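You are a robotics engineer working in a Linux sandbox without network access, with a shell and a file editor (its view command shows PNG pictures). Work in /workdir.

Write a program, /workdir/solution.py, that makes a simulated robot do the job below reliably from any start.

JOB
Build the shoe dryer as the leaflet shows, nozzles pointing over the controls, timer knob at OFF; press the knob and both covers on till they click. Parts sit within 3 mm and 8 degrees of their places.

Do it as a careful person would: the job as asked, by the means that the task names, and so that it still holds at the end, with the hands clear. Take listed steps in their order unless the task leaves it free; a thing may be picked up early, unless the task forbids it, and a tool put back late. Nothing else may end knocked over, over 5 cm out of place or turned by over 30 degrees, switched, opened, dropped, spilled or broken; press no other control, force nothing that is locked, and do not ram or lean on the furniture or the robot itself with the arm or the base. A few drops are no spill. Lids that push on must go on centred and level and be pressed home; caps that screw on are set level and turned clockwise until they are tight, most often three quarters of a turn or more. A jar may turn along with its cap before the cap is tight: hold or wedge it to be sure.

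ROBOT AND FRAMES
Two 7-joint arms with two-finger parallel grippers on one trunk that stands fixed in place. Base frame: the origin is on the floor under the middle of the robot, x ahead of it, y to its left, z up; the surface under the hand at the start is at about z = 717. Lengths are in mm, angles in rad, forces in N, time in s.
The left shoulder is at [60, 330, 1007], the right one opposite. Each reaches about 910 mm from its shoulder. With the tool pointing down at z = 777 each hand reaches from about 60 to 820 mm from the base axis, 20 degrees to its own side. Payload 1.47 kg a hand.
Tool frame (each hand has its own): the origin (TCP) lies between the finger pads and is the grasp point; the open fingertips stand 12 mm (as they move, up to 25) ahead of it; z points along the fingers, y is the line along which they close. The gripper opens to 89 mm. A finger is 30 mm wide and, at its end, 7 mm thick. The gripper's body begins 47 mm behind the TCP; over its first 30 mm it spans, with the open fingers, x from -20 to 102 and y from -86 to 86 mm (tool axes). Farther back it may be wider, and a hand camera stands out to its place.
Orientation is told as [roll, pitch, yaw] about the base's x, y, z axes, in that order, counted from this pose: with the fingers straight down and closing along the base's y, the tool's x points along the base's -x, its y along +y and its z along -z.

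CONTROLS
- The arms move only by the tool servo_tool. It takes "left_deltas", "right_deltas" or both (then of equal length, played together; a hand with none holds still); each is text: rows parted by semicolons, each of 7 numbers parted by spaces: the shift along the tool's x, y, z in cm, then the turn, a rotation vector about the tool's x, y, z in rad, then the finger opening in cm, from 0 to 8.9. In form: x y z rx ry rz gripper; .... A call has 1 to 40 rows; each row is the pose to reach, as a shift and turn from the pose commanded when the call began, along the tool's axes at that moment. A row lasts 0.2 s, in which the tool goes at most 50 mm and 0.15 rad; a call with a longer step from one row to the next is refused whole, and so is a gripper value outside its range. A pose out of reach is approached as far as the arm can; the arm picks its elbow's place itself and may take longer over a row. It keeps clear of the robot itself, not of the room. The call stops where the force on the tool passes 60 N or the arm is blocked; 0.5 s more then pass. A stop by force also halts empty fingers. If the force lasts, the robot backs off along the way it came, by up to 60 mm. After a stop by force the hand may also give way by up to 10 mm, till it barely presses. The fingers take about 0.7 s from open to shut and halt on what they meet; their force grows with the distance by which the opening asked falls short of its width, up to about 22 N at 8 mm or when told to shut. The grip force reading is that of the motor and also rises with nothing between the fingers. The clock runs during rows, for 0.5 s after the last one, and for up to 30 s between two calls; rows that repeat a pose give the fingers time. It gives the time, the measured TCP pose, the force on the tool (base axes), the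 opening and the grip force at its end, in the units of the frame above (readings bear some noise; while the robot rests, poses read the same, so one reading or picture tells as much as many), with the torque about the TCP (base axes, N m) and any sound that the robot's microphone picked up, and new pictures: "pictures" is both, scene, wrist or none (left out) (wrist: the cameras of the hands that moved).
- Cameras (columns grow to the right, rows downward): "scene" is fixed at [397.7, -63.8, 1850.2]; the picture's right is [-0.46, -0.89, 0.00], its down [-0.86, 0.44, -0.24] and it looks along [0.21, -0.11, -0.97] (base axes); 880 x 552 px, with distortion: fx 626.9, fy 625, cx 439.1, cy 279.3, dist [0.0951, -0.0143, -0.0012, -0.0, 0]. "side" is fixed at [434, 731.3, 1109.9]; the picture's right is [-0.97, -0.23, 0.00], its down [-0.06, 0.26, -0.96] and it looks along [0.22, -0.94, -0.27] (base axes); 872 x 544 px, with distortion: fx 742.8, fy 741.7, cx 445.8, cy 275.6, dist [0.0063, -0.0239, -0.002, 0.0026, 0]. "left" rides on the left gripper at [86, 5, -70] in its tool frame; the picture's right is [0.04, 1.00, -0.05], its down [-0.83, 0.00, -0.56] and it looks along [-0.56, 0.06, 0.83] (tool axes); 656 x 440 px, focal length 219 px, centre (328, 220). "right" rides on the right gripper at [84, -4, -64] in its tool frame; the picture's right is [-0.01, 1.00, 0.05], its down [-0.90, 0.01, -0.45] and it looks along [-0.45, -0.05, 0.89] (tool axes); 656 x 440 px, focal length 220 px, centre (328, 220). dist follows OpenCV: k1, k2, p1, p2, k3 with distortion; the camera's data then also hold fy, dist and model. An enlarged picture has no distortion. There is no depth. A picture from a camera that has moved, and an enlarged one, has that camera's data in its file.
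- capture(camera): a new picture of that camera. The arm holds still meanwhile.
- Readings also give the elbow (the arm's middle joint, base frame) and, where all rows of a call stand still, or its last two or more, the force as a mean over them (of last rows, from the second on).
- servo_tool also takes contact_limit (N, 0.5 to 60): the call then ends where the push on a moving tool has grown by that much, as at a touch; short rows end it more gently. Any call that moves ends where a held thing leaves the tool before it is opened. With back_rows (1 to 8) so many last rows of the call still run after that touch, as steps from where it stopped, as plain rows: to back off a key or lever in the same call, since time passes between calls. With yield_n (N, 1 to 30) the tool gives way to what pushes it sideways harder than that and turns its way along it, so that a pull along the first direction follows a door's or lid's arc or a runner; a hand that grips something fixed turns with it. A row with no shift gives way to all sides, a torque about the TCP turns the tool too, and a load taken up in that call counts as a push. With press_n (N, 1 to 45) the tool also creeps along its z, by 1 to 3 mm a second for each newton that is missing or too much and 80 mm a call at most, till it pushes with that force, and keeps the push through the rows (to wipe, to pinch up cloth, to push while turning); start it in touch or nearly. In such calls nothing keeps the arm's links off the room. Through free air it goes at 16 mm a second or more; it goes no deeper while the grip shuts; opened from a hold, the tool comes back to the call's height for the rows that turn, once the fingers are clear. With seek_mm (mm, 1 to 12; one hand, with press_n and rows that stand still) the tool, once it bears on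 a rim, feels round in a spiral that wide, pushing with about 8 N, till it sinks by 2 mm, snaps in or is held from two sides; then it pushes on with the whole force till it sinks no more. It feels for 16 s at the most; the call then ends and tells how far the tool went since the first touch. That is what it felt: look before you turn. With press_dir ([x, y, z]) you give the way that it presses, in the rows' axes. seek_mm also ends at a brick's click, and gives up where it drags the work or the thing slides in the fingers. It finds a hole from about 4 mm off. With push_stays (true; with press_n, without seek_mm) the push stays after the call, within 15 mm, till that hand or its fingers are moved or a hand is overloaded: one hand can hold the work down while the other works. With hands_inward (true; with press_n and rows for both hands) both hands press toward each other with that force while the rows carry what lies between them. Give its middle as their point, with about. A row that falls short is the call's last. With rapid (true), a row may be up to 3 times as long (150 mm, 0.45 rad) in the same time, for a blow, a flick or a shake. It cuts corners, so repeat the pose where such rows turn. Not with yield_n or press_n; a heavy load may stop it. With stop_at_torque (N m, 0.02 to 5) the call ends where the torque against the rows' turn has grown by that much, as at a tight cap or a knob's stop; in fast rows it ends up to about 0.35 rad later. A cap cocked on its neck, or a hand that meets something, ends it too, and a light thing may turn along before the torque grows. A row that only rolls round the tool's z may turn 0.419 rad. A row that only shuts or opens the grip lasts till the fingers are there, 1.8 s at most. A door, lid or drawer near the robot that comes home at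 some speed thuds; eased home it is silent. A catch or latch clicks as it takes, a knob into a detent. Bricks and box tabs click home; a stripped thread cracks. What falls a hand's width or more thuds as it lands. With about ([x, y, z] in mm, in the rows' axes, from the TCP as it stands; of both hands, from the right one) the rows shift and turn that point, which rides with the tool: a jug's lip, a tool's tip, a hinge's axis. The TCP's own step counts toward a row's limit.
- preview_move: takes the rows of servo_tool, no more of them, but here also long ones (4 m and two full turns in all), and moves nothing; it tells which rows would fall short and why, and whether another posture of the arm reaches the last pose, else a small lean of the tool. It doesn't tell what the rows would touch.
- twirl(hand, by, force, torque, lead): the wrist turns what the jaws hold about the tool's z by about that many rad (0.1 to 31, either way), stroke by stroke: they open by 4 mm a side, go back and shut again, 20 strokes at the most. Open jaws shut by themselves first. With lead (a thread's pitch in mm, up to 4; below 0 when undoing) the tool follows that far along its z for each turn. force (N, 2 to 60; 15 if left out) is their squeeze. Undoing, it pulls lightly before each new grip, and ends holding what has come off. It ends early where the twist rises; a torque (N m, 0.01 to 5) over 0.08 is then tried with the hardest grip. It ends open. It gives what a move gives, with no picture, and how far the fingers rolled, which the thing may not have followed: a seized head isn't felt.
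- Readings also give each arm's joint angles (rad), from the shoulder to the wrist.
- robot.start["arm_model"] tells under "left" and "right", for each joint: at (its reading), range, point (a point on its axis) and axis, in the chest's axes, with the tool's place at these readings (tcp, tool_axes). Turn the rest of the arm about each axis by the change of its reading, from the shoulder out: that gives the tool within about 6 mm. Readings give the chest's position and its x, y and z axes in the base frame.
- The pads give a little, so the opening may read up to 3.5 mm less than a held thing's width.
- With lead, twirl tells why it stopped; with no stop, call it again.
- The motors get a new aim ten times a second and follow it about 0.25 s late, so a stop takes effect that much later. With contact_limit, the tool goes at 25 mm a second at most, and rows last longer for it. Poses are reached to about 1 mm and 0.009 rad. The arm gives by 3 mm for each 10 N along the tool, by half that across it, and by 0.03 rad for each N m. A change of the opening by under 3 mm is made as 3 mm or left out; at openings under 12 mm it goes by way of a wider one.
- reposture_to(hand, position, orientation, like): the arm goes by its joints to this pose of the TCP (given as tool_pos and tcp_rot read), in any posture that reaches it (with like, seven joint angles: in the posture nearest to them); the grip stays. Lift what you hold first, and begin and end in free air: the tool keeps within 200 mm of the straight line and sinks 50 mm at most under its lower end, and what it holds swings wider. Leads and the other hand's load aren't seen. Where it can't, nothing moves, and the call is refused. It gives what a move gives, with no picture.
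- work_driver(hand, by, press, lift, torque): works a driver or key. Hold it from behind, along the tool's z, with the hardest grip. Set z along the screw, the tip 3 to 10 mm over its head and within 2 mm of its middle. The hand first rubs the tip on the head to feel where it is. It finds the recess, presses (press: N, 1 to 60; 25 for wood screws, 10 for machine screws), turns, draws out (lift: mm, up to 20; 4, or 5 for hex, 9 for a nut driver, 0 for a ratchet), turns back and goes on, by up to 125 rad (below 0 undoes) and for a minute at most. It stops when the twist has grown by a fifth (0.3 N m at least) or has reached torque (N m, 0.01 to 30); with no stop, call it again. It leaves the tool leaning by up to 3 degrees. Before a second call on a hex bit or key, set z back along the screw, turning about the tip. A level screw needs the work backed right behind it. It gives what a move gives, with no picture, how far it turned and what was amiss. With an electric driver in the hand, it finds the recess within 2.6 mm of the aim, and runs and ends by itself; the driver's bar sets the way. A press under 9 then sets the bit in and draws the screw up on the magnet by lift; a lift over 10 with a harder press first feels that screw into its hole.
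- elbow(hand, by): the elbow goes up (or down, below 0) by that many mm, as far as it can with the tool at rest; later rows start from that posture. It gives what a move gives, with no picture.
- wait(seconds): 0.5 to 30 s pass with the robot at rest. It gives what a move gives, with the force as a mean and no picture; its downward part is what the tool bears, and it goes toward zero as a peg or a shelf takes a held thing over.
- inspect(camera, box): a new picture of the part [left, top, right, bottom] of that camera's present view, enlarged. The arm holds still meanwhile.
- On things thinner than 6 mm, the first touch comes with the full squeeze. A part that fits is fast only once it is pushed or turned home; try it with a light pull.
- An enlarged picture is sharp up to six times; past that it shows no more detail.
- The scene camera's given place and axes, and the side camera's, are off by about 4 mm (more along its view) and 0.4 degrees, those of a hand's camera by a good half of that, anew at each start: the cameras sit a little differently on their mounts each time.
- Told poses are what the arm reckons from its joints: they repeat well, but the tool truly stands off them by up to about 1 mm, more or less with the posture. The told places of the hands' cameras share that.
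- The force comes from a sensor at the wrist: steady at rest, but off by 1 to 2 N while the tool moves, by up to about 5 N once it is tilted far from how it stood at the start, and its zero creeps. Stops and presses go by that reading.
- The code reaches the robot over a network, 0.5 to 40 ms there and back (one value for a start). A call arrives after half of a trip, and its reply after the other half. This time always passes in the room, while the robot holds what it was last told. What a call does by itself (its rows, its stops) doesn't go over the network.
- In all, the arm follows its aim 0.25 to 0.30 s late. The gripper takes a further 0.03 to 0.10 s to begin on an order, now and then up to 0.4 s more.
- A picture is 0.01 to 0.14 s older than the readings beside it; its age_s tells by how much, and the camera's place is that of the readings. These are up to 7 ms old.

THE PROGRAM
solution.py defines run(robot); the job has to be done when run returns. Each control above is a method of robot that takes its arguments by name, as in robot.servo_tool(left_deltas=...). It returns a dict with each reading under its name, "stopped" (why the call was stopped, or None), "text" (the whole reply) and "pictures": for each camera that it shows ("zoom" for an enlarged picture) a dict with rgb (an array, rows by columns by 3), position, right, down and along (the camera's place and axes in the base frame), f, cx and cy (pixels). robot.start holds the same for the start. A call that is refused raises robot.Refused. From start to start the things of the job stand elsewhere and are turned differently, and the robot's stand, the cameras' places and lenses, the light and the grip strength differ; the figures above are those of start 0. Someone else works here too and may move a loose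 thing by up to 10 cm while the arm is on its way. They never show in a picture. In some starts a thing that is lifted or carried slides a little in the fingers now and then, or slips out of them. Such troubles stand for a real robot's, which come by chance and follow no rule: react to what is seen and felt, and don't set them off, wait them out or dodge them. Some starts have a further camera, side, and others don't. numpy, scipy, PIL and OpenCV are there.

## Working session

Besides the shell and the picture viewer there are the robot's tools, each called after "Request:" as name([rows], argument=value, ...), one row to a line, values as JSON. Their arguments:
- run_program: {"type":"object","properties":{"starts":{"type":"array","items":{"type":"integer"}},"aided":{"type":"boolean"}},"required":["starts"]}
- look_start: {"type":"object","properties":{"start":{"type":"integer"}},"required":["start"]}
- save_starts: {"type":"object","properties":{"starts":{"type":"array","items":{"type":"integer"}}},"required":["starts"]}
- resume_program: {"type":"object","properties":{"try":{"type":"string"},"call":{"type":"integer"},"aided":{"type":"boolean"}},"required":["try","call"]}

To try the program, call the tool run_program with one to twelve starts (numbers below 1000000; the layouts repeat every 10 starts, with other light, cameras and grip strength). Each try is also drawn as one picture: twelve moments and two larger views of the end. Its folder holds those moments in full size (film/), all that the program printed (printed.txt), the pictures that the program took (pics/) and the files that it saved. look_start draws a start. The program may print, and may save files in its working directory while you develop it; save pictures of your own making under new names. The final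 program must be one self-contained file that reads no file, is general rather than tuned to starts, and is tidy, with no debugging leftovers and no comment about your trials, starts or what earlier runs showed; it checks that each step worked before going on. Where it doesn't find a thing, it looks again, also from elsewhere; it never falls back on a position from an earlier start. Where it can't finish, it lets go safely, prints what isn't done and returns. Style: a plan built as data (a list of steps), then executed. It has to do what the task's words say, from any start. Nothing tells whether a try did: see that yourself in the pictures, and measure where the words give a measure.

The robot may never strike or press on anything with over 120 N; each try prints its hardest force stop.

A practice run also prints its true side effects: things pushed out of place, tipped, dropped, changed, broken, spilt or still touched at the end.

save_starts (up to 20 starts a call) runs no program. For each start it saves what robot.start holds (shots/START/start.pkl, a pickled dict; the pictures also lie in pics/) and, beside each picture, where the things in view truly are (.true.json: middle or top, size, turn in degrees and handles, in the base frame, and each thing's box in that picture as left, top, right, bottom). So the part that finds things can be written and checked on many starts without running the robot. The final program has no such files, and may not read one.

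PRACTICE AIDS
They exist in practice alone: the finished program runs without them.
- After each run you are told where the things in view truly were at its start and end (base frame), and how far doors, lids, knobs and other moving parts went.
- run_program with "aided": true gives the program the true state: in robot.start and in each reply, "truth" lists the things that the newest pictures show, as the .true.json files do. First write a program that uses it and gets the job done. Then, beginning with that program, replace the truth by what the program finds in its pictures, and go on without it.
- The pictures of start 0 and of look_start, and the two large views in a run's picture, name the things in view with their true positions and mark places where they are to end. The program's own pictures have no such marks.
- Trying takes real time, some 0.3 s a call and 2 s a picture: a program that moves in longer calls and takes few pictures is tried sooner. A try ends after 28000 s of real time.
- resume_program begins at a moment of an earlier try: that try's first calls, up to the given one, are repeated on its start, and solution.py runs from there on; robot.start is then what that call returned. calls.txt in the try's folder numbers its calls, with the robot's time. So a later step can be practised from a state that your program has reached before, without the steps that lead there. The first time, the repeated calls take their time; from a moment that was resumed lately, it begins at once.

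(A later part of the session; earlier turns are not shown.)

```bash
cd /workdir && sed -n 1,520p solution.py
```

```text
"""Builds the shoe dryer with two arms, from pictures and touch alone."""
import contextlib
import copy
import functools
import itertools
import re
from dataclasses import dataclass, field, replace

import cv2
import numpy as np
from scipy import ndimage, sparse
from scipy.optimize import least_squares
from scipy.spatial import ConvexHull, cKDTree
from scipy.spatial.transform import Rotation

# ======================================================================================
# Poses and cameras. Lengths are in mm; a pose is a 4 x 4 matrix.
# ======================================================================================

X, Y, Z = np.eye(3)
HANDS = ("left", "right")
TOOL_DOWN = np.diag([-1.0, 1.0, -1.0])


class Trouble(Exception):
    """A step did not work out."""


def unit(v):
    v = np.asarray(v, float)
    return v / np.maximum(np.linalg.norm(v, axis=-1, keepdims=True), 1e-12)


def length(v):
    return np.linalg.norm(v, axis=-1)


def rot(vector):
    return Rotation.from_rotvec(vector).as_matrix()


def rotvec(matrix):
    return Rotation.from_matrix(matrix).as_rotvec()


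def pose(position=(0, 0, 0), rotation=None):
    T = np.eye(4)
    T[:3, 3] = position
    if rotation is not None:
        T[:3, :3] = rotation
    return T


def spin(angle):
    return pose(rotation=rot(Z * angle))


def inv(T):
    return np.linalg.inv(T)


def apply(T, points):
    return np.asarray(points) @ T[:3, :3].T + T[:3, 3]


def shifted(T, by):
    T = T.copy()
    T[..., :3, 3] += by
    return T


def turned(T, vector, about):
    """T turned by a rotation vector about a point, both in T's outer frame."""
    R = rot(vector)
    return pose(about - R @ about, R) @ T


def gap(A, B):
    """Distance and angle between two poses."""
    return length(A[:3, 3] - B[:3, 3]), length(rotvec(A[:3, :3].T @ B[:3, :3]))


def heading(v):
    return np.arctan2(v[1], v[0])


def wrap(angle, period=2 * np.pi):
    return (angle + period / 2) % period - period / 2


def swing(a, b):
    """The shortest rotation vector that takes direction a to direction b."""
    axis = np.cross(a, b)
    angle = np.arctan2(length(axis), np.dot(a, b))
    if length(axis) < 1e-9:
        axis = np.cross(a, X if abs(a[0]) < 0.9 else Y)
    return unit(axis) * angle


class View:
    """A picture without distortion, and the camera that took it."""

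    def __init__(self, picture, correction=None):
        rgb = np.ascontiguousarray(np.maximum(picture["rgb"], 1) * picture.get("covered", 1), dtype=np.uint8)
        self.f = float(picture["f"])
        self.centre = np.array([picture["cx"], picture["cy"]], float) - 0.5
        if picture.get("dist") is not None:
            ideal = np.array([[self.f, 0, self.centre[0]], [0, self.f, self.centre[1]], [0, 0, 1]])
            real = ideal.copy()
            real[1, 1] = picture.get("fy", self.f)
            rgb = cv2.undistort(rgb, real, np.array(picture["dist"], float), None, ideal)
        self.rgb = rgb
        self.size = np.array(rgb.shape[1::-1])
        u, _, vt = np.linalg.svd(np.column_stack([picture["right"], picture["down"], picture["along"]]))
        self.told = pose(picture["position"], u @ vt)
        self.correct(np.eye(4) if correction is None else correction)

    def correct(self, correction):
        self.pose = self.told @ correction
        self.eye = self.pose[:3, 3]

    def local(self, points):
        return (np.asarray(points) - self.eye) @ self.pose[:3, :3]

    def project(self, points):
        p = self.local(points)
        return p[..., :2] / np.maximum(p[..., 2:], 1.0) * self.f + self.centre

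    def rays(self, pixels):
        p = (np.asarray(pixels, float) - self.centre) / self.f
        return unit(np.concatenate([p, np.ones(p.shape[:-1] + (1,))], -1) @ self.pose[:3, :3].T)

    def on_level(self, pixels, z):
        """Where the rays of these pixels meet the level plane at height z."""
        d = self.rays(pixels)
        return self.eye + d * ((z - self.eye[2]) / np.minimum(d[..., 2:], -1e-6))

    def shows(self, pixels, margin=0):
        return np.all((pixels >= margin) & (pixels <= self.size - 1 - margin), axis=-1)


# ======================================================================================
# Shapes: triangle meshes with the lines that a camera sees of them
# ======================================================================================

def circle(diameter, z, x=0.0, y=0.0):
    a = (np.arange(32) + 0.5) * np.pi / 16
    r = 0.5015 * diameter
    return np.column_stack([x + r * np.cos(a), y + r * np.sin(a), np.full(32, z)])


def oblong(width, depth, z, corner=0.0, x=0.0, y=0.0, per_corner=1):
    """A rectangle, counter-clockwise, with so many points on each rounded corner."""
    points = []
    for k, (sx, sy) in enumerate([(1, 1), (-1, 1), (-1, -1), (1, -1)]):
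        for a in (k + np.linspace(0, 1, per_corner)) * np.pi / 2:
            points.append([x + sx * (width / 2 - corner) + corner * np.cos(a),
                           y + sy * (depth / 2 - corner) + corner * np.sin(a), z])
    return np.array(points)


def loft(rings, bored=False):
    """The skin over rings, from the outer foot upward. Bored: the last joins the first."""
    n, m = len(rings[0]), len(rings)
    faces = []
    for k in range(m if bored else m - 1):
        for i in range(n):
            low, high, j = k * n, (k + 1) % m * n, (i + 1) % n
            faces += [(low + i, low + j, high + j), (low + i, high + j, high + i)]
    if not bored:
        top = (m - 1) * n
        for i in range(1, n - 1):
            faces += [(0, i + 1, i), (top, top + i, top + i + 1)]
    return np.vstack(rings), np.array(faces)


def hull(points):
    points = np.asarray(points, float)
    skin = ConvexHull(points)
    faces = skin.simplices.copy()
    a, b, c = points[faces].transpose(1, 0, 2)
    inward = np.sum(np.cross(b - a, c - a) * skin.equations[:, :3], 1) < 0
    faces[inward] = faces[inward, ::-1]
    return points, faces


def topped(rings, points):
    """A loft whose last ring carries the hull of itself and these points."""
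    n = len(rings[-1])
    lower, lower_faces = loft(rings)
    upper, upper_faces = hull(np.vstack([rings[-1], points]))
    shared = len(lower) - n
    faces = [lower_faces[lower_faces.min(1) < shared], upper_faces[upper_faces.max(1) >= n] + shared]
    return np.vstack([lower[:shared], upper]), np.vstack(faces)


def box(low, high):
    return hull(list(itertools.product(*zip(low, high))))


def thin_out(points, spacing):
    """Indices of one point in each cell of a grid."""
    return np.sort(np.unique(np.floor(points / spacing + 0.5), axis=0, return_index=True)[1])


class Shape:
    """Solids, and marks on them: (ring, shade), with shade -1 for dark inside, 1 for light."""

    def __init__(self, solids, marks=(), spacing=1.6):
        starts = np.cumsum([0] + [len(v) for v, _ in solids] + [len(r) for r, _ in marks])
        self.vertices = np.vstack([v for v, _ in solids] + [r for r, _ in marks])
        faces = np.vstack([f + start for (_, f), start in zip(solids, starts)])
        self.triangles = self.vertices[faces]
        a, b, c = self.triangles.transpose(1, 0, 2)
        self.areas = length(np.cross(b - a, c - a)) / 2
        self.normals = unit(np.cross(b - a, c - a))
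        self.middle = (self.vertices.min(0) + self.vertices.max(0)) / 2
        self.radius = length(self.vertices - self.middle).max()
        self.corners = self.vertices[ConvexHull(self.vertices).vertices]
        self.spacing = spacing
        if spacing:
            volumes = np.linalg.det(self.triangles)
            self.weight_at = volumes @ self.triangles.sum(1) / 4 / volumes.sum()
            self._sample_lines(faces, marks, starts[len(solids):])
            self.skin, self.skin_normals = self.scatter(4.0)
            rim = np.vstack([self.corners, self.points])
            self.cloud = np.vstack([rim[thin_out(rim, 2.5)], self.skin])

    def _sample_lines(self, faces, marks, starts):
        owner = {(f[k], f[(k + 1) % 3]): n for n, f in enumerate(faces.tolist()) for k in range(3)}
        lines = []
        for (i, j), n in owner.items():
            if i < j and (j, i) in owner:
                left, right = self.normals[n], self.normals[owner[j, i]]
                if left @ right < 0.9999:
                    lines.append((i, j, left, right, 0))
        for (ring, shade), start in zip(marks, starts):
            normal = unit(np.cross(ring, np.roll(ring, -1, 0)).sum(0))
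            lines += [(start + i, start + (i + 1) % len(ring), normal, normal, shade) for i in range(len(ring))]
        first, last, left, right, shade = map(np.array, zip(*lines))
        span = self.vertices[last] - self.vertices[first]
        counts = np.floor(length(span) / self.spacing + 0.6).astype(int)
        line = np.repeat(np.arange(len(lines)), counts)
        along = np.concatenate([(np.arange(n) + 0.5) / max(n, 1) for n in counts])
        self.points = self.vertices[first[line]] + along[:, None] * span[line]
        self.tangents = unit(span[line])
        self.left, self.right, self.shade = left[line], right[line], shade[line]
        convex = np.sum(np.cross(self.left, self.right) * self.tangents, 1) > 0
        self.sharp = np.sum(self.left * self.right, 1) < np.where(convex & (length(span)[line] > 60), 0.72, 0.55)

    def scatter(self, spacing):
        """Points all over the skin, in no order, and the normals there."""
        dice = np.random.default_rng(0)
        face = dice.choice(len(self.areas), int(8 * self.areas.sum() / spacing ** 2), p=self.areas / self.areas.sum())
        points = np.einsum("nk,nkd->nd", dice.dirichlet([1, 1, 1], len(face)), self.triangles[face])
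        keep = thin_out(points, spacing)
        return points[keep], self.normals[face[keep]]

    def probe(self, points):
        """For points in its own frame: how deep they are inside, how far from the skin, and the skin's normal there."""
        distance, nearest = cKDTree(self.skin).query(points, k=3)
        depth = np.sum((self.skin[nearest] - points[..., None, :]) * self.skin_normals[nearest], -1)
        return depth.min(-1), distance[..., 0], self.skin_normals[nearest[..., 0]]

    def hides(self, eye, points):
        """Which points lie behind this shape as seen from the eye; all in its own frame."""
        sight = points - eye
        distance = length(sight)
        middle = self.middle - eye
        reach = np.clip(sight @ middle / distance, 0, distance)
        near = length(sight * (reach / distance)[:, None] - middle) < self.radius
        hidden = np.zeros(len(points), bool)
        if near.any():
            a, b, c = (self.triangles - eye).transpose(1, 0, 2)
            volume = np.sum(a * np.cross(b, c), 1)
            front = volume < -1e-3
            a, b, c, volume = a[front], b[front], c[front], volume[front, None]
            u, v, w = (sight[near] @ (np.cross(p, q) / volume).T for p, q in ((b, c), (c, a), (a, b)))
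            behind = u + v + w > 1 + 1.2 / distance[near, None]
            hidden[near] = (behind & (u >= 0) & (v >= 0) & (w >= 0)).any(1)
        return hidden

    def lines_seen(self, eye):
        """Indices of the line points in sight of the eye, and how much each is to be trusted."""
        sight = unit(eye - self.points)
        left, right = np.sum(sight * self.left, 1), np.sum(sight * self.right, 1)
        outline = left * right < 0
        facing = np.minimum(left, right)
        trust = np.where(self.shade != 0, 1.0 * (facing > 0.25), outline + 0.4 * (self.sharp & (facing > 0.05)))
        index = np.flatnonzero(trust)
        index = index[~self.hides(eye, self.points[index])]
        return index, trust[index] * length(np.cross(sight[index], self.tangents[index]))


# ======================================================================================
# The kit. Sizes are those of a kit of scale 1; the scale is measured on the dryer's base.
# A part's origin is the middle of its foot; the base's is the middle of its top face,
# with x along the row of spigots and y from the controls toward the spigots.
# ======================================================================================

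BASE_SIZE, BASE_HEIGHT = np.array([289.1, 144.4]), 45.7
BOARD_THICKNESS = 8.0
SPIGOTS = [(k * 71.35, 35.8) for k in (-1.5, -0.5, 0.5, 1.5)]
SPIGOT_HEIGHT, HOLDER_HEIGHT = 24.1, 14.8
WELL, POCKET, SHAFT = (0.0, -36.6), (86.65, -36.55), (-86.7, -36.55)
WELL_WIDTH, WELL_DEPTH, POCKET_DEPTH = 44.4, 30.2, 9.2
CUP_FLOOR, FILTER_PLUG, NOZZLE_PLUG = 3.3, 2.6, 15.7
TUBE_LENGTH = {"short tube": 76.7, "long tube": 134.6}
BALL = unit([v for v in itertools.product((-1, 0, 1), repeat=3) if any(v)])


def rounded(width, depth, z, corner):
    return oblong(width, depth, z, corner, per_corner=3)


def spigot(width, depth, height, x=0.0, y=0.0):
    steps = [(0, 0), (0, height - 3.4), (2.8, height)]
    return loft([oblong(width - less, depth - less, z, 0, x, y) for less, z in steps])


def lathed(profile, at=(0, 0), bored=False):
    return loft([circle(diameter, z, *at) for diameter, z in profile], bored)


def base_form():
    body = loft([oblong(*BASE_SIZE, z, 11.7, per_corner=8) for z in (-42.4, -0.1)]
                + [circle(WELL_WIDTH, z, *WELL) for z in (0, -WELL_DEPTH)])
    shaft = lathed([(5.6, 0), (5.6, 8), (3.6, 10)], SHAFT)
    spindle = lathed([(5, -WELL_DEPTH), (5, -12), (3, -10)], WELL)
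    marks = [(oblong(15.3, 9.5, SPIGOT_HEIGHT + 0.1, 0, *at), -1) for at in SPIGOTS]
    marks.append((oblong(35.7, 24.1, 0, 0, *POCKET), -1))
    return [body, shaft, spindle] + [spigot(23.3, 17.4, SPIGOT_HEIGHT, *at) for at in SPIGOTS], marks


def fan_form():
    wheel = lathed([(40.5, 0), (40.5, 1.9), (13.6, 1.9), (13.6, 26), (5.4, 26), (5.4, 0)], bored=True)
    blades = [loft([apply(spin(k * np.pi / 6), oblong(11.2, 1.1, z, 0, 13.6, 3.84)) for z in (1.9, 12.5)])
              for k in range(12)]
    return [wheel] + blades, []


def cedar_form():
    steps = [(1.4, 0), (0, 1.9), (0, 20.5), (3.5, 22.2)]
    return [loft([oblong(34.5 - less, 23 - less, z) for less, z in steps])], []


def filter_form():
    body = lathed([(41, 0), (43.5, FILTER_PLUG), (48.2, FILTER_PLUG), (48.2, 13.2), (45.8, 14.4)])
    return [body], [(circle(40.5, 14.4), 1)]


def knob_form():
    body = lathed([(6, 9), (6, 0), (30.6, 0), (30.6, 10.9), (28.9, 16.4), (27.4, 17.3)])
    return [body], [(oblong(2.6, 11.6, 17.7, 0, 0, 7.7), 1)]


def intake_form():
    body = lathed([(49, 12.5), (49, 0), (54.9, 0), (54.9, 16.3), (53.3, 17.4)])
    rings = [(circle(11.54 + 10.58 * k + 2.64 * side, 17.5), -side) for k in range(4) for side in (-1, 1)]
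    return [body], rings


def lid_form():
    steps = [(35.3, 23.8, 13), (35.3, 23.8, 0), (41.3, 29.8, 0), (41.3, 29.8, 16.4), (40.2, 28.7, 17)]
    return [loft([oblong(*step) for step in steps])], [(oblong(2.4, 19.35, 17.1, 0, 6.75 * k), -1) for k in range(-2, 3)]


def cup_form():
    wall = [circle(*step) for step in [(53.9, 0), (53.9, 12.5), (48.9, 12.5), (48.9, CUP_FLOOR)]]
    hole = [oblong(24 + more, 18.2 + more, z, 0.05, per_corner=8) for more, z in [(0, CUP_FLOOR), (2.4, 0)]]
    return [loft(wall + hole, bored=True)], []


def tube_form(height):
    steps = [(28.9, 23, 0, 2.6), (28.9, 23, height, 2.6), (24, 18.2, height, 0.05), (24, 18.2, 0, 0.05)]
    bores = [(oblong(24, 18.2, height), -1), (oblong(24, 18.2, 0)[::-1], -1)]
    return [loft([rounded(*step) for step in steps], bored=True)], bores


def nozzle_form():
    neck = [(20.5, 14.6, 0.4, 0.05), (23.3, 17.5, 3.4, 0.05), (23.3, 17.5, 16.3, 0.05),
            (25.9, 20.2, 16.3, 1), (28.9, 23.2, 18.6, 3.6), (28.9, 23.2, 35.3, 3.6)]
    head = [(14.7, 5.7, 47.6, 2.1), (16.9, -14.7, 64.6, 2.2), (17.3, -34.3, 66.2, 2), (12.3, -36.1, 70.9, 3.9),
            (12.6, -47.1, 75.1, 1.2)]
    points = np.vstack([[side * x, y, z] + radius * BALL for x, y, z, radius in head for side in (1, -1)])
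    slits = [(oblong(3.1, 8.3, 75.8, 0, 5.77 * k, -44.1), -1) for k in (-1.5, -0.5, 0.5, 1.5)]
    return [topped([rounded(*step) for step in neck], points)], slits


def holder_form():
    steps = [(40.3, 34.2, 0), (40.3, 34.2, HOLDER_HEIGHT), (24.1, 18.2, HOLDER_HEIGHT), (24.1, 18.2, 0)]
    return [loft([oblong(*step) for step in steps], bored=True)], []


@dataclass
class Grip:
    """Two parallel faces to pinch: the closing axis, their distance, and their extent along the other two axes."""
    axis: np.ndarray
    width: float
    across: tuple
    height: tuple


@dataclass(eq=False)
class Kind:
    name: str
    colour: str
    form: tuple
    turns: int                                  # like positions in a full turn about z
    usual: list                                 # own directions that commonly point down
    unusual: list = field(default_factory=list)
    grips: list = field(default_factory=list)
    is_round: bool = False                      # gripped alike from all sides

    def scaled(self, scale):
        solids, marks = self.form
        self.scale = scale
        self.shape = Shape([(v * scale, f) for v, f in solids], [(r * scale, s) for r, s in marks],
                           spacing=2.5 if self.name == "base" else 1.6)
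        self.rests = [self._rest(down) for down in self.usual + self.unusual]
        return self

    def _rest(self, down):
        """The pose, on the plane z = 0 and centred on the origin, of lying with about this side down."""
        shape, down = self.shape, unit(down)
        if abs(down).max() < 1:
            facets = ConvexHull(shape.corners - shape.weight_at).equations
            feet = -facets[:, 3:] * facets[:, :3]
            stable = facets[(feet @ facets[:, :3].T + facets[:, 3]).max(1) < 0.01, :3]
            down = stable[np.argmax(stable @ down)]
        return self.grounded(rot(swing(down, -Z)))

    def sides(self):
        """Own directions all round, evenly spread; those that look alike only once."""
        step, period = np.clip(7 / self.shape.radius, 0.2, 0.35), 2 * np.pi / self.turns
        return [rot(Z * azimuth) @ rot(Y * slope)[:, 2] for slope in np.arange(step / 2, np.pi, step)
                for azimuth in np.linspace(0, period, int(period * np.sin(slope) / step + 1), endpoint=False)]

    def lies_as_usual(self, T):
        return any(rest[2, :3] @ T[2, :3] > 0.8 for rest in self.rests[:len(self.usual)])

    def grounded(self, rotation):
        T = pose(rotation=rotation)
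        return shifted(T, -np.r_[apply(T, self.shape.middle)[:2], apply(T, self.shape.corners)[:, 2].min()])


def tube_kind(name):
    top = TUBE_LENGTH[name]
    spans = [(top - 24, top), (top - 44, top - 20), (20, 44), (0, 24)]
    grips = [grip for span in spans for grip in (Grip(X, 28.9, (-9, 9), span), Grip(Y, 23, (-12, 12), span))]
    grips += [Grip(Z, top, (-13.5, 13.5), (-10.5, 10.5))] if name == "short tube" else []
    return Kind(name, "grey", tube_form(top), 2, [-Z], [X, Y], grips)


def make_kinds(scale):
    kinds = [
        Kind("base", "white", base_form(), 1, [-Z]),
        Kind("drip cup", "blue", cup_form(), 2, [-Z], [Z, X, Y], [Grip(X, 53.9, (0, 0), (0, 12.5))], True),
        Kind("air filter", "green", filter_form(), 24, [-Z], [Z, Y], [Grip(X, 48.2, (0, 0), (2.6, 13.2))], True),
        Kind("nozzle", "red", nozzle_form(), 1, [-Z, (0, -0.87, -0.5), (1, 0, -0.1), (-1, 0, -0.1)],
             [(0, 0.64, 0.77)],
             [Grip(X, 38.6, (-34.1, -14.6), (65.3, 65.3)), Grip(X, 28.9, (-8, 8), (18.6, 35.1)),
              Grip(Y, 23.2, (-11, 11), (18.6, 35.1))]),
        Kind("fan wheel", "red", fan_form(), 12, [-Z], [(0, 0.7, 0.7), (0, 1, 0.1)],
             [Grip(X, 13.6, (0, 0), (13.5, 26)), Grip(X, 40.5, (0, 0), (0, 6))], True),
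        Kind("intake cover", "grey", intake_form(), 24, [-Z], [Z, Y], [Grip(X, 54.9, (0, 0), (0, 16.3))], True),
        Kind("cedar cover", "grey", lid_form(), 2, [-Z], [Z, X, Y],
             [Grip(X, 41.3, (-14, 14), (0, 16.4)), Grip(Y, 29.8, (-20, 20), (0, 16.4))]),
        tube_kind("long tube"),
        tube_kind("short tube"),
        Kind("cedar block", "red", cedar_form(), 2, [-Z], [X, Y],
             [Grip(X, 34.5, (-11, 11), (2, 20.5)), Grip(Y, 23, (-17, 17), (2, 20.5))]),
        Kind("timer knob", "black", knob_form(), 1, [-Z], [Z, Y], [Grip(X, 30.6, (0, 0), (0, 14.5))], True),
        Kind("holder", "wood", holder_form(), 2, [-Z]),
        Kind("peg", "wood", ([spigot(22, 16.2, 13.5)], []), 2, [-Z]),
    ]
    return {kind.name: kind.scaled(scale) for kind in kinds}


@dataclass(eq=False)
class Thing:
    kind: Kind
    pose: np.ndarray = None     # None while its place is not known
    fitted: bool = False
    doubtful: bool = False      # whether it was only just made out there
    checks: int = 0             # how often it was checked in its seat since it was put there
    clicked: bool = False
    fetches: int = 0            # how often it was to be brought into the open ahead of its turn

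    @property
    def middle(self):
        return apply(self.pose, self.kind.shape.middle)

    @property
    def body(self):
        return self.kind.shape, self.pose

    @property
    def corners(self):
        return apply(self.pose, self.kind.shape.corners)


# ======================================================================================
# Fitting shapes to the edges in pictures
# ======================================================================================

OPPONENT = np.array([[0.33, 0.34, 0.33], [1.3, -1.3, 0.0], [0.55, 0.55, -1.1]], np.float32)


class Photo(View):
    """A view prepared for edge search. Screens are (shape, pose) pairs that block the sight.

    Pure black stands for places that the picture does not cover.
    """

    def __init__(self, picture, correction=None, screens=(), error=0.2, palette=None):
        super().__init__(picture, correction)
        self.screens, self.error, self.palette = list(screens), error, palette
        self._blurred = {}
```

```bash
cd /workdir && cat > dev/unused.py <<'EOF'
import ast, re, collections
src = open('/workdir/solution.py').read()
tree = ast.parse(src)
words = collections.Counter(re.findall(r'[A-Za-z_]\w*', src))
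names = collections.Counter()
for n in ast.walk(tree):
    if isinstance(n, ast.Name) and isinstance(n.ctx, ast.Load): names[n.id] += 1
    if isinstance(n, ast.Attribute) and isinstance(n.ctx, ast.Load): names[n.attr] += 1
    if isinstance(n, ast.keyword) and n.arg: names['kw:' + n.arg] += 1
for n in ast.walk(tree):
    if isinstance(n, (ast.FunctionDef, ast.ClassDef)) and not names[n.name] and not n.name.startswith('__'):
        print('unused def', n.name, n.lineno, words[n.name])
    if isinstance(n, (ast.Import, ast.ImportFrom)):
        for a in n.names:
            nm = (a.asname or a.name).split('.')[0]
            if not names[nm]: print('unused import', nm)
    if isinstance(n, ast.Attribute) and isinstance(n.ctx, ast.Store) and not names[n.attr]:
        print('unused attr', n.attr, n.lineno)
for n in tree.body:
    if isinstance(n, ast.Assign):
        for t in ast.walk(n):
            if isinstance(t, ast.Name) and isinstance(t.ctx, ast.Store) and not names[t.id]: print('unused const', t.id)
for f in ast.walk(tree):
    if isinstance(f, ast.FunctionDef):
        loads = {n.id for n in ast.walk(f) if isinstance(n, ast.Name) and isinstance(n.ctx, ast.Load)}
        for n in ast.walk(f):
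            if isinstance(n, ast.Name) and isinstance(n.ctx, ast.Store) and n.id not in loads and n.id != '_':
                print('unused local', f.name, n.id, n.lineno)
        for a in f.args.args:
            if a.arg not in loads and a.arg != 'self': print('unused arg', f.name, a.arg, f.lineno)
print('max line', max(map(len, src.splitlines())))
EOF
python3 dev/unused.py
```

```text
unused def run 2699 1
max line 132
```

```bash
cd /workdir && sed -n 520,1010p solution.py
```

```text
    def crop(self, points, margin=0.0, grain=0.0):
        """The part round these points, with pixels of at least this size; None if it is out of view."""
        points = points[self.local(points)[:, 2] > 20]
        if not len(points):
            return None
        own = self.grain(points.mean(0))
        pixels = self.project(points)
        low, high = np.clip([pixels.min(0) - margin / own, pixels.max(0) + margin / own], 0, self.size).astype(int)
        shrink = min(1.0, own / max(grain, 1e-6))
        if (high - low).min() * shrink < 12:
            return None
        part = copy.copy(self)
        part.rgb = cv2.resize(self.rgb[low[1]:high[1], low[0]:high[0]], None, None, shrink, shrink, cv2.INTER_AREA)
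        part.f, part.centre = self.f * shrink, (self.centre - low + 0.5) * shrink - 0.5
        part.size, part._blurred = np.array(part.rgb.shape[1::-1]), {}
        return part

    def blurred(self, sigma):
        level = max(0, int(round(2 * np.log2(max(sigma, 0.1) / 0.8))))
        if level not in self._blurred:
            self._blurred[level] = cv2.GaussianBlur(self.rgb.astype(np.float32), (0, 0), 0.8 * 2 ** (level / 2))
        return self._blurred[level]

    def open_to(self, points, others=()):
        """Which points lie in the picture with nothing known before them."""
        pixels = self.project(points)
        clear = self.shows(pixels, 3) & (self.local(points)[:, 2] > 10)
        clear[clear] = self.rgb[tuple(pixels[clear, ::-1].astype(int).T)].any(1)
        for shape, T in [*self.screens, *others]:
            back = inv(T)
            clear[clear] = ~shape.hides(apply(back, self.eye), apply(back, points[clear]))
        return clear

    def lines_of(self, shape, T, others=()):
        index, trust = shape.lines_seen(apply(inv(T), self.eye))
        clear = self.open_to(apply(T, shape.points[index]), others)
        return index[clear], trust[clear]

    def match(self, shape, T, index, reach):
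        """For each line point, the nearest good edge within reach (mm).

        Gives the normal of the plane through the eye and that edge, and the edge's clearness.
        """
        points, tangents = apply(T, shape.points[index]), shape.tangents[index] @ T[:3, :3].T
        pixels = self.project(points)
        along = unit(self.project(points + 0.1 * tangents) - pixels)
        across = along[:, ::-1] * [1, -1]
        aside = unit(np.cross(points - self.eye, tangents))
        per_mm = np.abs(np.sum((self.project(points + aside) - pixels) * across, 1))
        step = np.maximum(reach * per_mm / 8, 0.3)
        sigma = max(0.8, 0.8 * np.median(step))
        slots = np.arange(-9, 10)
        centres = pixels[:, None] + (step[:, None] * slots)[..., None] * across[:, None]
        image = self.blurred(sigma)

        def tone(ahead, beside):
            at = (centres + sigma * (ahead * along + beside * across)[:, None]).astype(np.float32)
            return cv2.remap(image, at, None, cv2.INTER_LINEAR, borderMode=cv2.BORDER_REPLICATE)

        a, b, c, d = tone(1.5, 1), tone(-1.5, 1), tone(1.5, -1), tone(-1.5, -1)
        level = (a + d).mean(1, keepdims=True) / 2 + 18
        rise, drift = (a + b - c - d) / (2 * level) @ OPPONENT.T, (a + c - b - d) / (3 * level) @ OPPONENT.T
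        strength = np.maximum(length(rise) - length(drift), 0)
        strength *= shape.shade[index, None] * rise[..., 0] >= 0
        before, here, after = strength[:, :-2], strength[:, 1:-1], strength[:, 2:]
        clearness = here ** 2 / (here ** 2 + 0.035 ** 2) * ((here >= before) & (here > after))
        best = np.argmax(clearness * here ** 0.35 * np.exp(-0.5 * (slots[1:-1] / 5.5) ** 2), 1)
        rows = np.arange(len(index))
        before, here, after = before[rows, best], here[rows, best], after[rows, best]
        fine = np.clip((after - before) / np.maximum(2 * (2 * here - before - after), 1e-6), -0.5, 0.5)
        found = pixels + ((slots[1:-1][best] + fine) * step)[:, None] * across
        return unit(np.cross(self.rays(found), tangents)), clearness[rows, best]

    def grain(self, point):
        """The size of a pixel at this point."""
        return self.local(point)[2] / self.f


@dataclass
class Fit:
    pose: np.ndarray
    support: float = 0.0    # share of the lines in sight that lie on an edge
    weakest: float = 0.0    # that share among the lines of the direction in which it is least
    seen: float = 0.0       # length of the lines in sight
    doubt: float = np.inf   # standard error of the place, in its worst direction


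def nudged(T, step, about):
    return shifted(turned(T, step[3:], about), step[:3])


def edge_support(shape, T, photos, lines, least_slack=0.55):
    good, total = np.zeros((2, 1 + len(BALL)))
    for photo, (index, trust) in zip(photos, lines):
        if len(index):
            slack = max(least_slack, 1.1 * photo.grain(T[:3, 3]), photo.error)
            planes, clearness = photo.match(shape, T, index, 1.8 * slack)
            miss = np.sum(planes * (apply(T, shape.points[index]) - photo.eye), 1)
            ways = unit(np.cross(BALL, apply(T, shape.middle) - photo.eye))
            weights = np.vstack([trust, trust * (ways @ planes.T) ** 4])
            good += weights @ (clearness / (1 + (miss / slack) ** 4))
            total += weights.sum(1)
    shares = good / np.maximum(total, 1.0)
    return Fit(T, shares[0], shares.min(), total[0] * shape.spacing)


def fit_shape(shape, T, photos, stiffness, others=(), reaches=(4, 2.5, 1.5, 1, 0.7), prior=None):
    """Moves the pose T till the shape's lines lie on the photos' edges.

    A spring of this 6 x 6 stiffness (shift of the middle, then turn) ties it to the prior.
    """
    prior = T if prior is None else prior
    lines, lines_at, information = None, T, stiffness
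    for reach in reaches:
        if lines is None or np.dot(gap(T, lines_at), (1, 40)) > 2:
            lines, lines_at = [photo.lines_of(shape, T, others) for photo in photos], T
        found = [(shape.points[index], trust, *photo.match(shape, T, index, reach), photo)
                 for photo, (index, trust) in zip(photos, lines) if len(index)]
        if not found:
            break
        own = np.vstack([f[0] for f in found])
        planes = np.vstack([f[2] for f in found])
        levels = np.concatenate([f[2] @ f[4].eye for f in found])
        noise = np.concatenate([np.full(len(f[0]), np.hypot(f[4].error, 0.5 * f[4].grain(T[:3, 3]))) for f in found])
        trust = np.concatenate([f[1] * f[3] for f in found]) * shape.spacing / 8 / noise ** 2
        for width in (0.6, 0.4, 0.3):
            points, middle = apply(T, own), apply(T, shape.middle)
            miss = np.sum(planes * points, 1) - levels
            weight = trust / (1 + (miss / np.maximum(width * reach, 1.5 * noise)) ** 2) ** 2 / max(1, reach) ** 2
            slope = np.hstack([planes, np.cross(points - middle, planes)])
            strain = np.r_[middle - apply(prior, shape.middle), rotvec(T[:3, :3] @ prior[:3, :3].T)]
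            information = slope.T @ (slope * weight[:, None]) + stiffness
            T = nudged(T, -np.linalg.solve(information, slope.T @ (weight * miss) + stiffness @ strain), middle)
    if lines is None or np.dot(gap(T, lines_at), (1, 40)) > 1:
        lines = [photo.lines_of(shape, T, others) for photo in photos]
    fit = edge_support(shape, T, photos, lines)
    fit.doubt = np.sqrt(np.linalg.eigvalsh(np.linalg.inv(information)[:3, :3]).max())
    return fit


def spring(shift, turn, axes=np.eye(3)):
    """Stiffness for these standard errors (mm, degrees) along and about the given axes."""
    frame = np.kron(np.eye(2), axes)
    errors = np.r_[np.broadcast_to(shift, 3), np.radians(np.broadcast_to(turn, 3))]
    return frame @ np.diag(errors ** -2.0) @ frame.T


# ======================================================================================
# The hand and the arm
# ======================================================================================

PAD_HALF_WIDTH, PAD_LENGTH = 15.0, 38.0
WIDE_OPEN = 88.0
ROW_SHIFT, ROW_TURN, MOST_ROWS = 36.0, 0.13, 40
GIVE = np.array([[0.53, 0, 0.3], [0, 0.6, 0], [0.3, 0, 0.88]])    # of the outstretched arm, in mm per N; x is outward


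def fingertips(opening):
    """How far the fingertips stand ahead of the TCP; they swing on links 55 mm long."""
    return np.sqrt(55.0 ** 2 - (np.asarray(opening) / 2 - 9.0) ** 2) - 30.0


def finger_balls(opening):
    """Rows of x, y, z, radius that fill the fingers and their links, in the tool frame."""
    half, tip = opening / 2, fingertips(opening)
    balls = [(x, half + 3.3, tip - back, 3.3) for x in np.linspace(-12.3, 12.3, 6) for back in (3.2, 8, 14, 21, 28, 35)]
    balls += [(x, half + 8, tip - back, 5) for x in (-3.5, 3.5) for back in (13, 20, 27, 34)]
    balls += [(x, half + 9.5, tip - 44, 8.5) for x in (-9, 0, 9)]
    balls += [(x, half / 2 + 14, tip - 57, 9) for x in (-8, 8)]
    balls += [(0, half + 22, tip - 58, 11), (0, 44 + 0.37 * opening, -37 - 0.3 * opening, 11)]
    return np.vstack([balls, np.array(balls) * [1, -1, 1, 1]])


PALM_BALLS = np.array([(x, y, -59, 14) for x in (-9, 9) for y in (-38, -19, 0, 19, 38)]
                      + [(0, y, -80, 27) for y in (-26, 0, 26)] + [(0, y, -110, 32) for y in (-20, 20)]
                      + [(-33, 0, z, 26) for z in (-92, -106)]
                      + [(0, 0, -145, 42), (0, 0, -180, 44), (0, 0, -215, 50), (0, 0, -255, 54)], float)


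def hand_screen(opening):
    """The hand as its own camera sees it."""
    half, tip = opening / 2, fingertips(opening)
    solids = [box((-22, -51, -150), (22, 51, -46))]
    for side in (1, -1):
        for x, inner, outer, back, front in [(16.3, -0.3, 7.3, 40, -0.8), (9, 6, 14, 39, 7), (18, 0, 19, 52, 36),
                                             (12, 10, 43, 76, 44), (17, -10, 18, 76, 48)]:
            solids.append(box((-x, side * (half + inner), tip - back), (x, side * (half + outer), tip - front)))
    return Shape(solids, spacing=0)


def lean_and_yaw(R):
    lean = swing(-Z, R[:, 2])
    return lean, heading((rot(-lean) @ R @ TOOL_DOWN)[:, 0])


def between(A, B, shares, extra_yaw=0.0):
    """Tool poses on the straight way from A to B; lean and yaw change evenly."""
    (lean_a, yaw_a), (lean_b, yaw_b) = lean_and_yaw(A[:3, :3]), lean_and_yaw(B[:3, :3])
    t = np.asarray(shares, float)[:, None]
    poses = np.tile(np.eye(4), (len(t), 1, 1))
    poses[:, :3, 3] = A[:3, 3] + t * (B[:3, 3] - A[:3, 3])
    yaws = yaw_a + t * (wrap(yaw_b - yaw_a) + extra_yaw)
    poses[:, :3, :3] = rot(lean_a + t * (lean_b - lean_a)) @ rot(yaws * Z) @ TOOL_DOWN
    return poses


def stroke(A, B, shift=ROW_SHIFT, turn=ROW_TURN, extra_yaw=0.0):
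    """Poses from A (left out) to B in steps no longer than these, shorter at both ends."""
    probe = between(A, B, np.linspace(0, 1, 9), extra_yaw)
    distance, angle = 8 * np.max([gap(p, q) for p, q in zip(probe, probe[1:])], 0)
    count = int(np.ceil(max(distance / shift, angle / turn, 1e-6)))
    steps = np.r_[0.5, np.ones(count - 1), 0.5]
    return between(A, B, np.cumsum(steps) / count, extra_yaw)


class Arm:
    """One arm: what it can reach, the room it takes, and the calls that move it."""

    def __init__(self, robot, side):
        self.robot, self.side = robot, side
        model = robot.start["arm_model"][side]
        points, axes = np.array(model["point"]), unit(model["axis"])
        tool_z = np.array(model["tool_axes"])[2]
        self.shoulder = points[1] + robot.start["chest position"]
        self.upper_arm, self.forearm = length(points[3] - points[1]), length(points[5] - points[3])
        self.forearm_kink = np.arccos(abs(axes[4] @ unit(points[5] - points[3])))
        self.tool_length = (model["tcp"] - points[5]) @ tool_z
        self.wrist_offset = length(np.cross(model["tcp"] - points[5], tool_z))
        self.swivel_sense, self.roll_sense = np.sign(axes[0] @ Z), np.sign(axes[6] @ Z)
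        self.clicked, self.load, self.load_pose = False, None, None
        self.note(robot.start)
        self.aim, self.asked_opening, self.free_force = self.pose, WIDE_OPEN, self.force
        self.lens = View(robot.start["pictures"][side])
        self.mount = inv(self.pose) @ self.lens.told
        self.correction, self.palette = np.eye(4), None
        camera = apply(self.mount, [0, 0, -13])
        bracket = [(*(camera + t * ([28, 0, -125] - camera)), 11) for t in (0.35, 0.55, 0.75)]
        self.palm = np.vstack([PALM_BALLS, [(*camera, 25)], bracket])
        outward = np.sign(self.shoulder[1])
        self.home = pose(self.shoulder + [240, 0, 10], rot(Z * (np.pi - 1.2 * outward)) @ TOOL_DOWN)

    def note(self, reply):
        side = self.side
        turn = Rotation.from_euler("xyz", reply[f"{side}_tcp_rot"]).as_matrix()
        self.pose = pose(reply[f"{side}_tool_pos"], turn @ TOOL_DOWN)
        self.opening = reply[f"{side}_opening"]
        self.force = np.array(reply[f"{side}_wrist_force"])
        self.joints = np.array(reply[f"{side}_joint angles"])
        self.clicked |= bool(re.search("heard:.*(snap|click)", reply["text"]))
        if self.load:
            self.load.pose = self.pose @ self.load_pose

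    def hold(self, thing):
        """From now on the thing rides with the tool."""
        self.load, self.load_pose = thing, inv(self.pose) @ thing.pose

    # ---- reach

    def at_ease(self, azimuth):
        """An easy pose, high up and half stretched out this way."""
        return pose(self.shoulder + 420 * rot(Z * azimuth)[:, 0], rot(Z * (np.pi + azimuth)) @ TOOL_DOWN)

    def posture(self, poses):
        """The elbow-up posture for each tool pose."""
        x, z, tcp = poses[:, :3, 0], poses[:, :3, 2], poses[:, :3, 3]
        flange = tcp - self.tool_length * z
        outward = unit((flange - self.shoulder) * [1, 1, 0])
        forearm = unit(outward - 0.3 * Z)
        full = self.upper_arm + self.forearm
        for _ in range(4):
            offset = unit(forearm - z * np.sum(forearm * z, 1, keepdims=True))
            wrist = flange - self.wrist_offset * offset
            line = wrist - self.shoulder
            span = np.clip(length(line), 100, full - 1)
            rise = np.arctan2(line[:, 2], length(line[:, :2]))
            slope = rise - np.arccos((span ** 2 + self.forearm ** 2 - self.upper_arm ** 2) / (2 * span * self.forearm))
            outward = unit(line * [1, 1, 0])
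            forearm = outward * np.cos(slope - self.forearm_kink)[:, None] + Z * np.sin(slope - self.forearm_kink)[:, None]
        elbow = wrist - self.forearm * (outward * np.cos(slope)[:, None] + Z * np.sin(slope)[:, None])
        hinge = np.cross(offset, z)
        return {"wrist": wrist, "elbow": elbow, "hinge": hinge, "slack": full - length(line),
                "bend": np.arccos(np.clip(np.sum(forearm * z, 1), -1, 1)),
                "twist": np.arccos(np.clip(np.sum(hinge * np.cross(Z, outward), 1), -1, 1)),
                "roll": np.arctan2(np.sum(x * hinge, 1), np.sum(x * offset, 1))}

    def strain(self, poses, leeway=0.0):
        """How awkward each pose is for the arm: 0 if easy, infinite if out of reach."""
        p = self.posture(poses)
        roll = np.abs(p["roll"])
        able = ((p["slack"] > 10 - 6 * leeway) & (p["slack"] < 420) & (roll < 2.5 + 0.2 * leeway)
                & (p["bend"] > np.maximum(0.3, 0.36 * p["twist"]) - 0.2 * leeway) & (p["bend"] < 2.3)
                & (p["twist"] < 1.7 + 0.3 * leeway))
        cost = (np.clip((45 - p["slack"]) / 35, 0, 1) ** 2 + np.clip((roll - 1.8) / 0.9, 0, 1) ** 2
                + np.clip((0.6 - p["bend"]) / 0.3, 0, 1) ** 2 + 0.3 * np.clip(p["twist"] - 0.7, 0, 1))
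        return np.where(able, cost, np.inf)

    def balls(self, poses, openings):
        """Centres (pose by ball) and radii of balls that fill the hand, the forearm and the elbow."""
        sizes, which = np.unique(np.broadcast_to(openings, len(poses)), return_inverse=True)
        own = np.array([np.vstack([finger_balls(size), self.palm]) for size in sizes])[which]
        hand = np.einsum("nij,nbj->nbi", poses[:, :3, :3], own[..., :3]) + poses[:, None, :3, 3]
        p = self.posture(poses)
        arm = [p["wrist"] + t * (p["elbow"] - p["wrist"]) + aside * p["hinge"]
               for t, aside in [(0, -35), (0, 35), (0.2, -35), (0.2, 35), (0.4, 0), (0.6, 0), (0.8, 0), (1, 0)]]
        return np.hstack([hand, np.stack(arm, 1)]), np.r_[own[0, :, 3], 52, 52, 52, 52, 60, 65, 75, 125]

    def screen(self):
        """The resting hand and forearm, as they block the sight from above."""
        (centres,), radii = self.balls(self.home[None], 30)
        hand, forearm = np.split(centres[:, None] + np.minimum(radii, 75)[:, None, None] * BALL, [-8])
        return Shape([hull(np.vstack(part)) for part in (hand[:-4], hand[-4:], forearm)], spacing=0), np.eye(4)

    # ---- moving

    def follow(self, poses, opening=None, **options):
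        """Runs the tool through these poses. Gives the reason if the call was stopped."""
        if opening is not None:
            self.asked_opening = float(np.clip(opening, 0, WIDE_OPEN))
        if np.any(np.array(gap(self.aim, poses[0])) > (48, 0.145)):
            poses = [*stroke(self.aim, poses[0]), *poses[1:]]
        for first in range(0, len(poses), MOST_ROWS):
            batch = poses[first:first + MOST_ROWS]
            steps = inv(self.aim) @ np.array(batch)
            rows = np.column_stack([steps[:, :3, 3] / 10, rotvec(steps[:, :3, :3]), [self.asked_opening / 10] * len(steps)])
            text = "; ".join(" ".join(f"{value:.4f}" for value in row) for row in rows)
            reply = self.robot.servo_tool(**{f"{self.side}_deltas": text}, **options)
            self.note(reply)
            distance, angle = gap(batch[-1], self.pose)
            outward = rot(Z * heading(self.pose[:3, 3] - self.shoulder))
            given = outward @ GIVE @ outward.T @ self.force
            if "press_n" in options:
                self.aim = shifted(self.pose, -given)
            else:
                self.aim = self.pose if reply["stopped"] or distance > 3 + length(given) or angle > 0.05 else batch[-1]
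            if self.load and ("left the tool" in str(reply["stopped"]) or self.opening < self.asked_opening + 1.5):
                self.load.pose, self.load = None, None
                raise Trouble("the part slipped out of the fingers")
            if reply["stopped"] or ((distance > 10 or angle > 0.08) and "press_n" not in options):
                return reply["stopped"] or "the tool fell short"
        return None

    def glide(self, target, step=ROW_SHIFT, opening=None, **options):
        return self.follow(stroke(self.aim, target, step), opening, **options)

    def settle_at(self, target):
        """Goes to a pose close by and takes up the error that is left at the foot of the load."""
        for _ in range(3):
            aim = target @ inv(self.pose) @ self.aim
            self.follow([*stroke(self.aim, aim, 15, 0.06), aim])
            if length((self.pose - target)[:2] @ self.load_pose[:, 3]) < 0.6:
                break

    def push_down(self, force, slant=0.0, **options):
        """An arm that is aimed straight down also shoves outward as it gives; a slant inward makes up for that."""
        way = (unit(slant * unit((self.shoulder - self.aim[:3, 3]) * [1, 1, 0]) - Z) @ self.aim[:3, :3]).tolist()
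        return self.follow([self.aim] * 4, press_n=force, press_dir=way, **options)

    def set_opening(self, opening):
        self.follow([self.aim], opening)

    def go_home_first(self):
        """Unwinds the wrist where it stands at the start, and goes to the resting pose."""
        unwound = pose(self.pose[:3, 3], rot(Z * (np.pi + heading(self.pose[:3, 3] - self.shoulder))) @ TOOL_DOWN)
        short_way = wrap(lean_and_yaw(unwound[:3, :3])[1] - lean_and_yaw(self.pose[:3, :3])[1])
        laps = np.round((-self.roll_sense * self.joints[6] - short_way) / (2 * np.pi))
        self.follow(stroke(self.aim, unwound, extra_yaw=2 * np.pi * laps), 30)
        self.cruise(stroke(unwound, self.home))

    def cruise(self, poses, opening=None):
        """Follows a way through free air in short stages, so that the elbow never swings far out."""
        hinges = self.posture(np.array([self.aim, *poses]))["hinge"]
        swung = np.cumsum(np.maximum(length(np.diff(hinges, axis=0)), 0.05))
        for stage in np.split(np.array(poses), np.flatnonzero(np.diff(swung // 0.31)) + 1):
            self.straighten()
            if stop := self.follow(stage, opening):
                return stop
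        return self.straighten()

    def straighten(self):
        """Brings the elbow back into the upright plane through the wrist, where the third joint reads zero."""
        if abs(self.joints[2]) < 0.18:
            return
        like = self.joints.copy()
        like[0], like[2] = self.swivel_sense * heading(self.posture(self.pose[None])["wrist"][0] - self.shoulder), 0
        angles = Rotation.from_matrix(self.aim[:3, :3] @ TOOL_DOWN).as_euler("xyz")
        with contextlib.suppress(self.robot.Refused):
            self.note(self.robot.reposture_to(hand=self.side, position=self.aim[:3, 3].tolist(), orientation=angles.tolist(),
                                              like=(like + 0.3 * (like - self.joints)).tolist()))

    # ---- seeing

    def photo(self, points=None, margin=8.0):
        """A picture of the hand's camera, enlarged on these points if any."""
        self.lens.told = self.pose @ self.mount
        self.lens.correct(self.correction)
        picture = take_picture(self.robot, self.side, self.lens, points, margin)
        return Photo(picture, self.correction, [(hand_screen(self.opening), self.pose)], palette=self.palette)


def take_picture(robot, camera, lens, points=None, margin=0.0):
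    if points is None:
        return robot.capture(camera=camera)["pictures"][camera]
    pixels = lens.project(points)
    border = margin * lens.f / max(lens.local(points)[:, 2].mean(), 30)
    low = np.clip(pixels.min(0) - border, 0, lens.size)
    high = np.clip(pixels.max(0) + border, 0, lens.size)
    if (high - low).min() < 8 or ((high - low) / lens.size).max() > 0.85:
        return take_picture(robot, camera, lens)
    half = np.maximum(high - low, lens.size / 6) / 2
    middle = np.clip((low + high) / 2, half, lens.size - half)
    return robot.inspect(camera=camera, box=[int(v) for v in np.r_[middle - half, middle + half]])["pictures"]["zoom"]


# ======================================================================================
# The view from above: the board and the dryer's base
# ======================================================================================

def hues(rgb, white):
    """Redness, blueness and lightness of each pixel, as logarithms against this white."""
    r, g, b = np.moveaxis(np.log((rgb + 4.0) / (np.asarray(white, np.float32) + 4.0)), -1, 0)
    return r - g, b - g, (r + g + b) / 3


def disc(diameter):
    size = 2 * int(diameter / 2) + 1
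    return cv2.getStructuringElement(cv2.MORPH_ELLIPSE, (size, size))


def largest_patch(mask, what):
    count, labels, stats, _ = cv2.connectedComponentsWithStats(mask.astype(np.uint8))
    if count < 2:
        raise Trouble(f"the {what} is not in sight")
    return labels == 1 + np.argmax(stats[1:, cv2.CC_STAT_AREA])


def pixels_of(mask):
    return np.argwhere(mask)[:, ::-1]


def outline_mask(view, points):
    """The pixels inside the convex outline of these points."""
    mask = np.zeros(view.size[::-1], np.uint8)
    outline = cv2.convexHull(np.clip(view.project(points), -2e4, 2e4).round().astype(np.int32))
    return cv2.fillConvexPoly(mask, outline, 1).astype(bool)


@dataclass
class Slab:
    """A level rectangle: its pose, with x along it and y away from the robot, and its half sizes."""
    pose: np.ndarray
    half: np.ndarray

    @classmethod
    def over(cls, points):
        """The rectangle that these evenly spread points of a level plane fill best."""
        def sides(angle):
            found, sharpness = [], 0.0
            for values in (points @ rot(Z * angle))[:, :2].T:
                counts, bins = np.histogram(values, np.arange(values.min() - 12, values.max() + 12))
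                counts = ndimage.gaussian_filter1d(counts.astype(float), 2.0)
                found.append(bins[np.flatnonzero(counts > 0.3 * counts.max())[[0, -1]]] + 0.5)
                sharpness += np.sum(np.diff(counts) ** 2)
            return sharpness, np.array(found)

        angle = heading(np.linalg.eigh(np.cov(points[:, :2].T))[1][:, 1])
        for step in (0.025, 0.003):
            angle = max(angle + step * np.arange(-8, 9), key=lambda a: sides(a)[0])
        angle += np.pi * (rot(Z * angle)[:, 1] @ points.mean(0) < 0)
        found = sides(angle)[1]
        return cls(spin(angle) @ pose([*found.mean(1), points[0, 2]]), np.ptp(found, axis=1) / 2)

    @property
    def z(self):
        return self.pose[2, 3]

    def corners(self, margin=0.0, height=0.0):
        return apply(self.pose, oblong(*2 * (self.half + margin), height))

    def beyond(self, points):
        """How far these points lie outside the rectangle, along it and across it."""
        return np.abs(apply(inv(self.pose), points)[..., :2]) - self.half

    def distance(self, points):
        """How far these points are from the block under the rectangle; below 0 inside it."""
        outside = np.concatenate([self.beyond(points), points[..., 2:] - self.z], -1)
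        return length(np.maximum(outside, 0)) + np.minimum(outside.max(-1), 0)


def find_board(view, z):
    rgb = cv2.GaussianBlur(view.rgb.astype(np.float32), (0, 0), 0.8)
```

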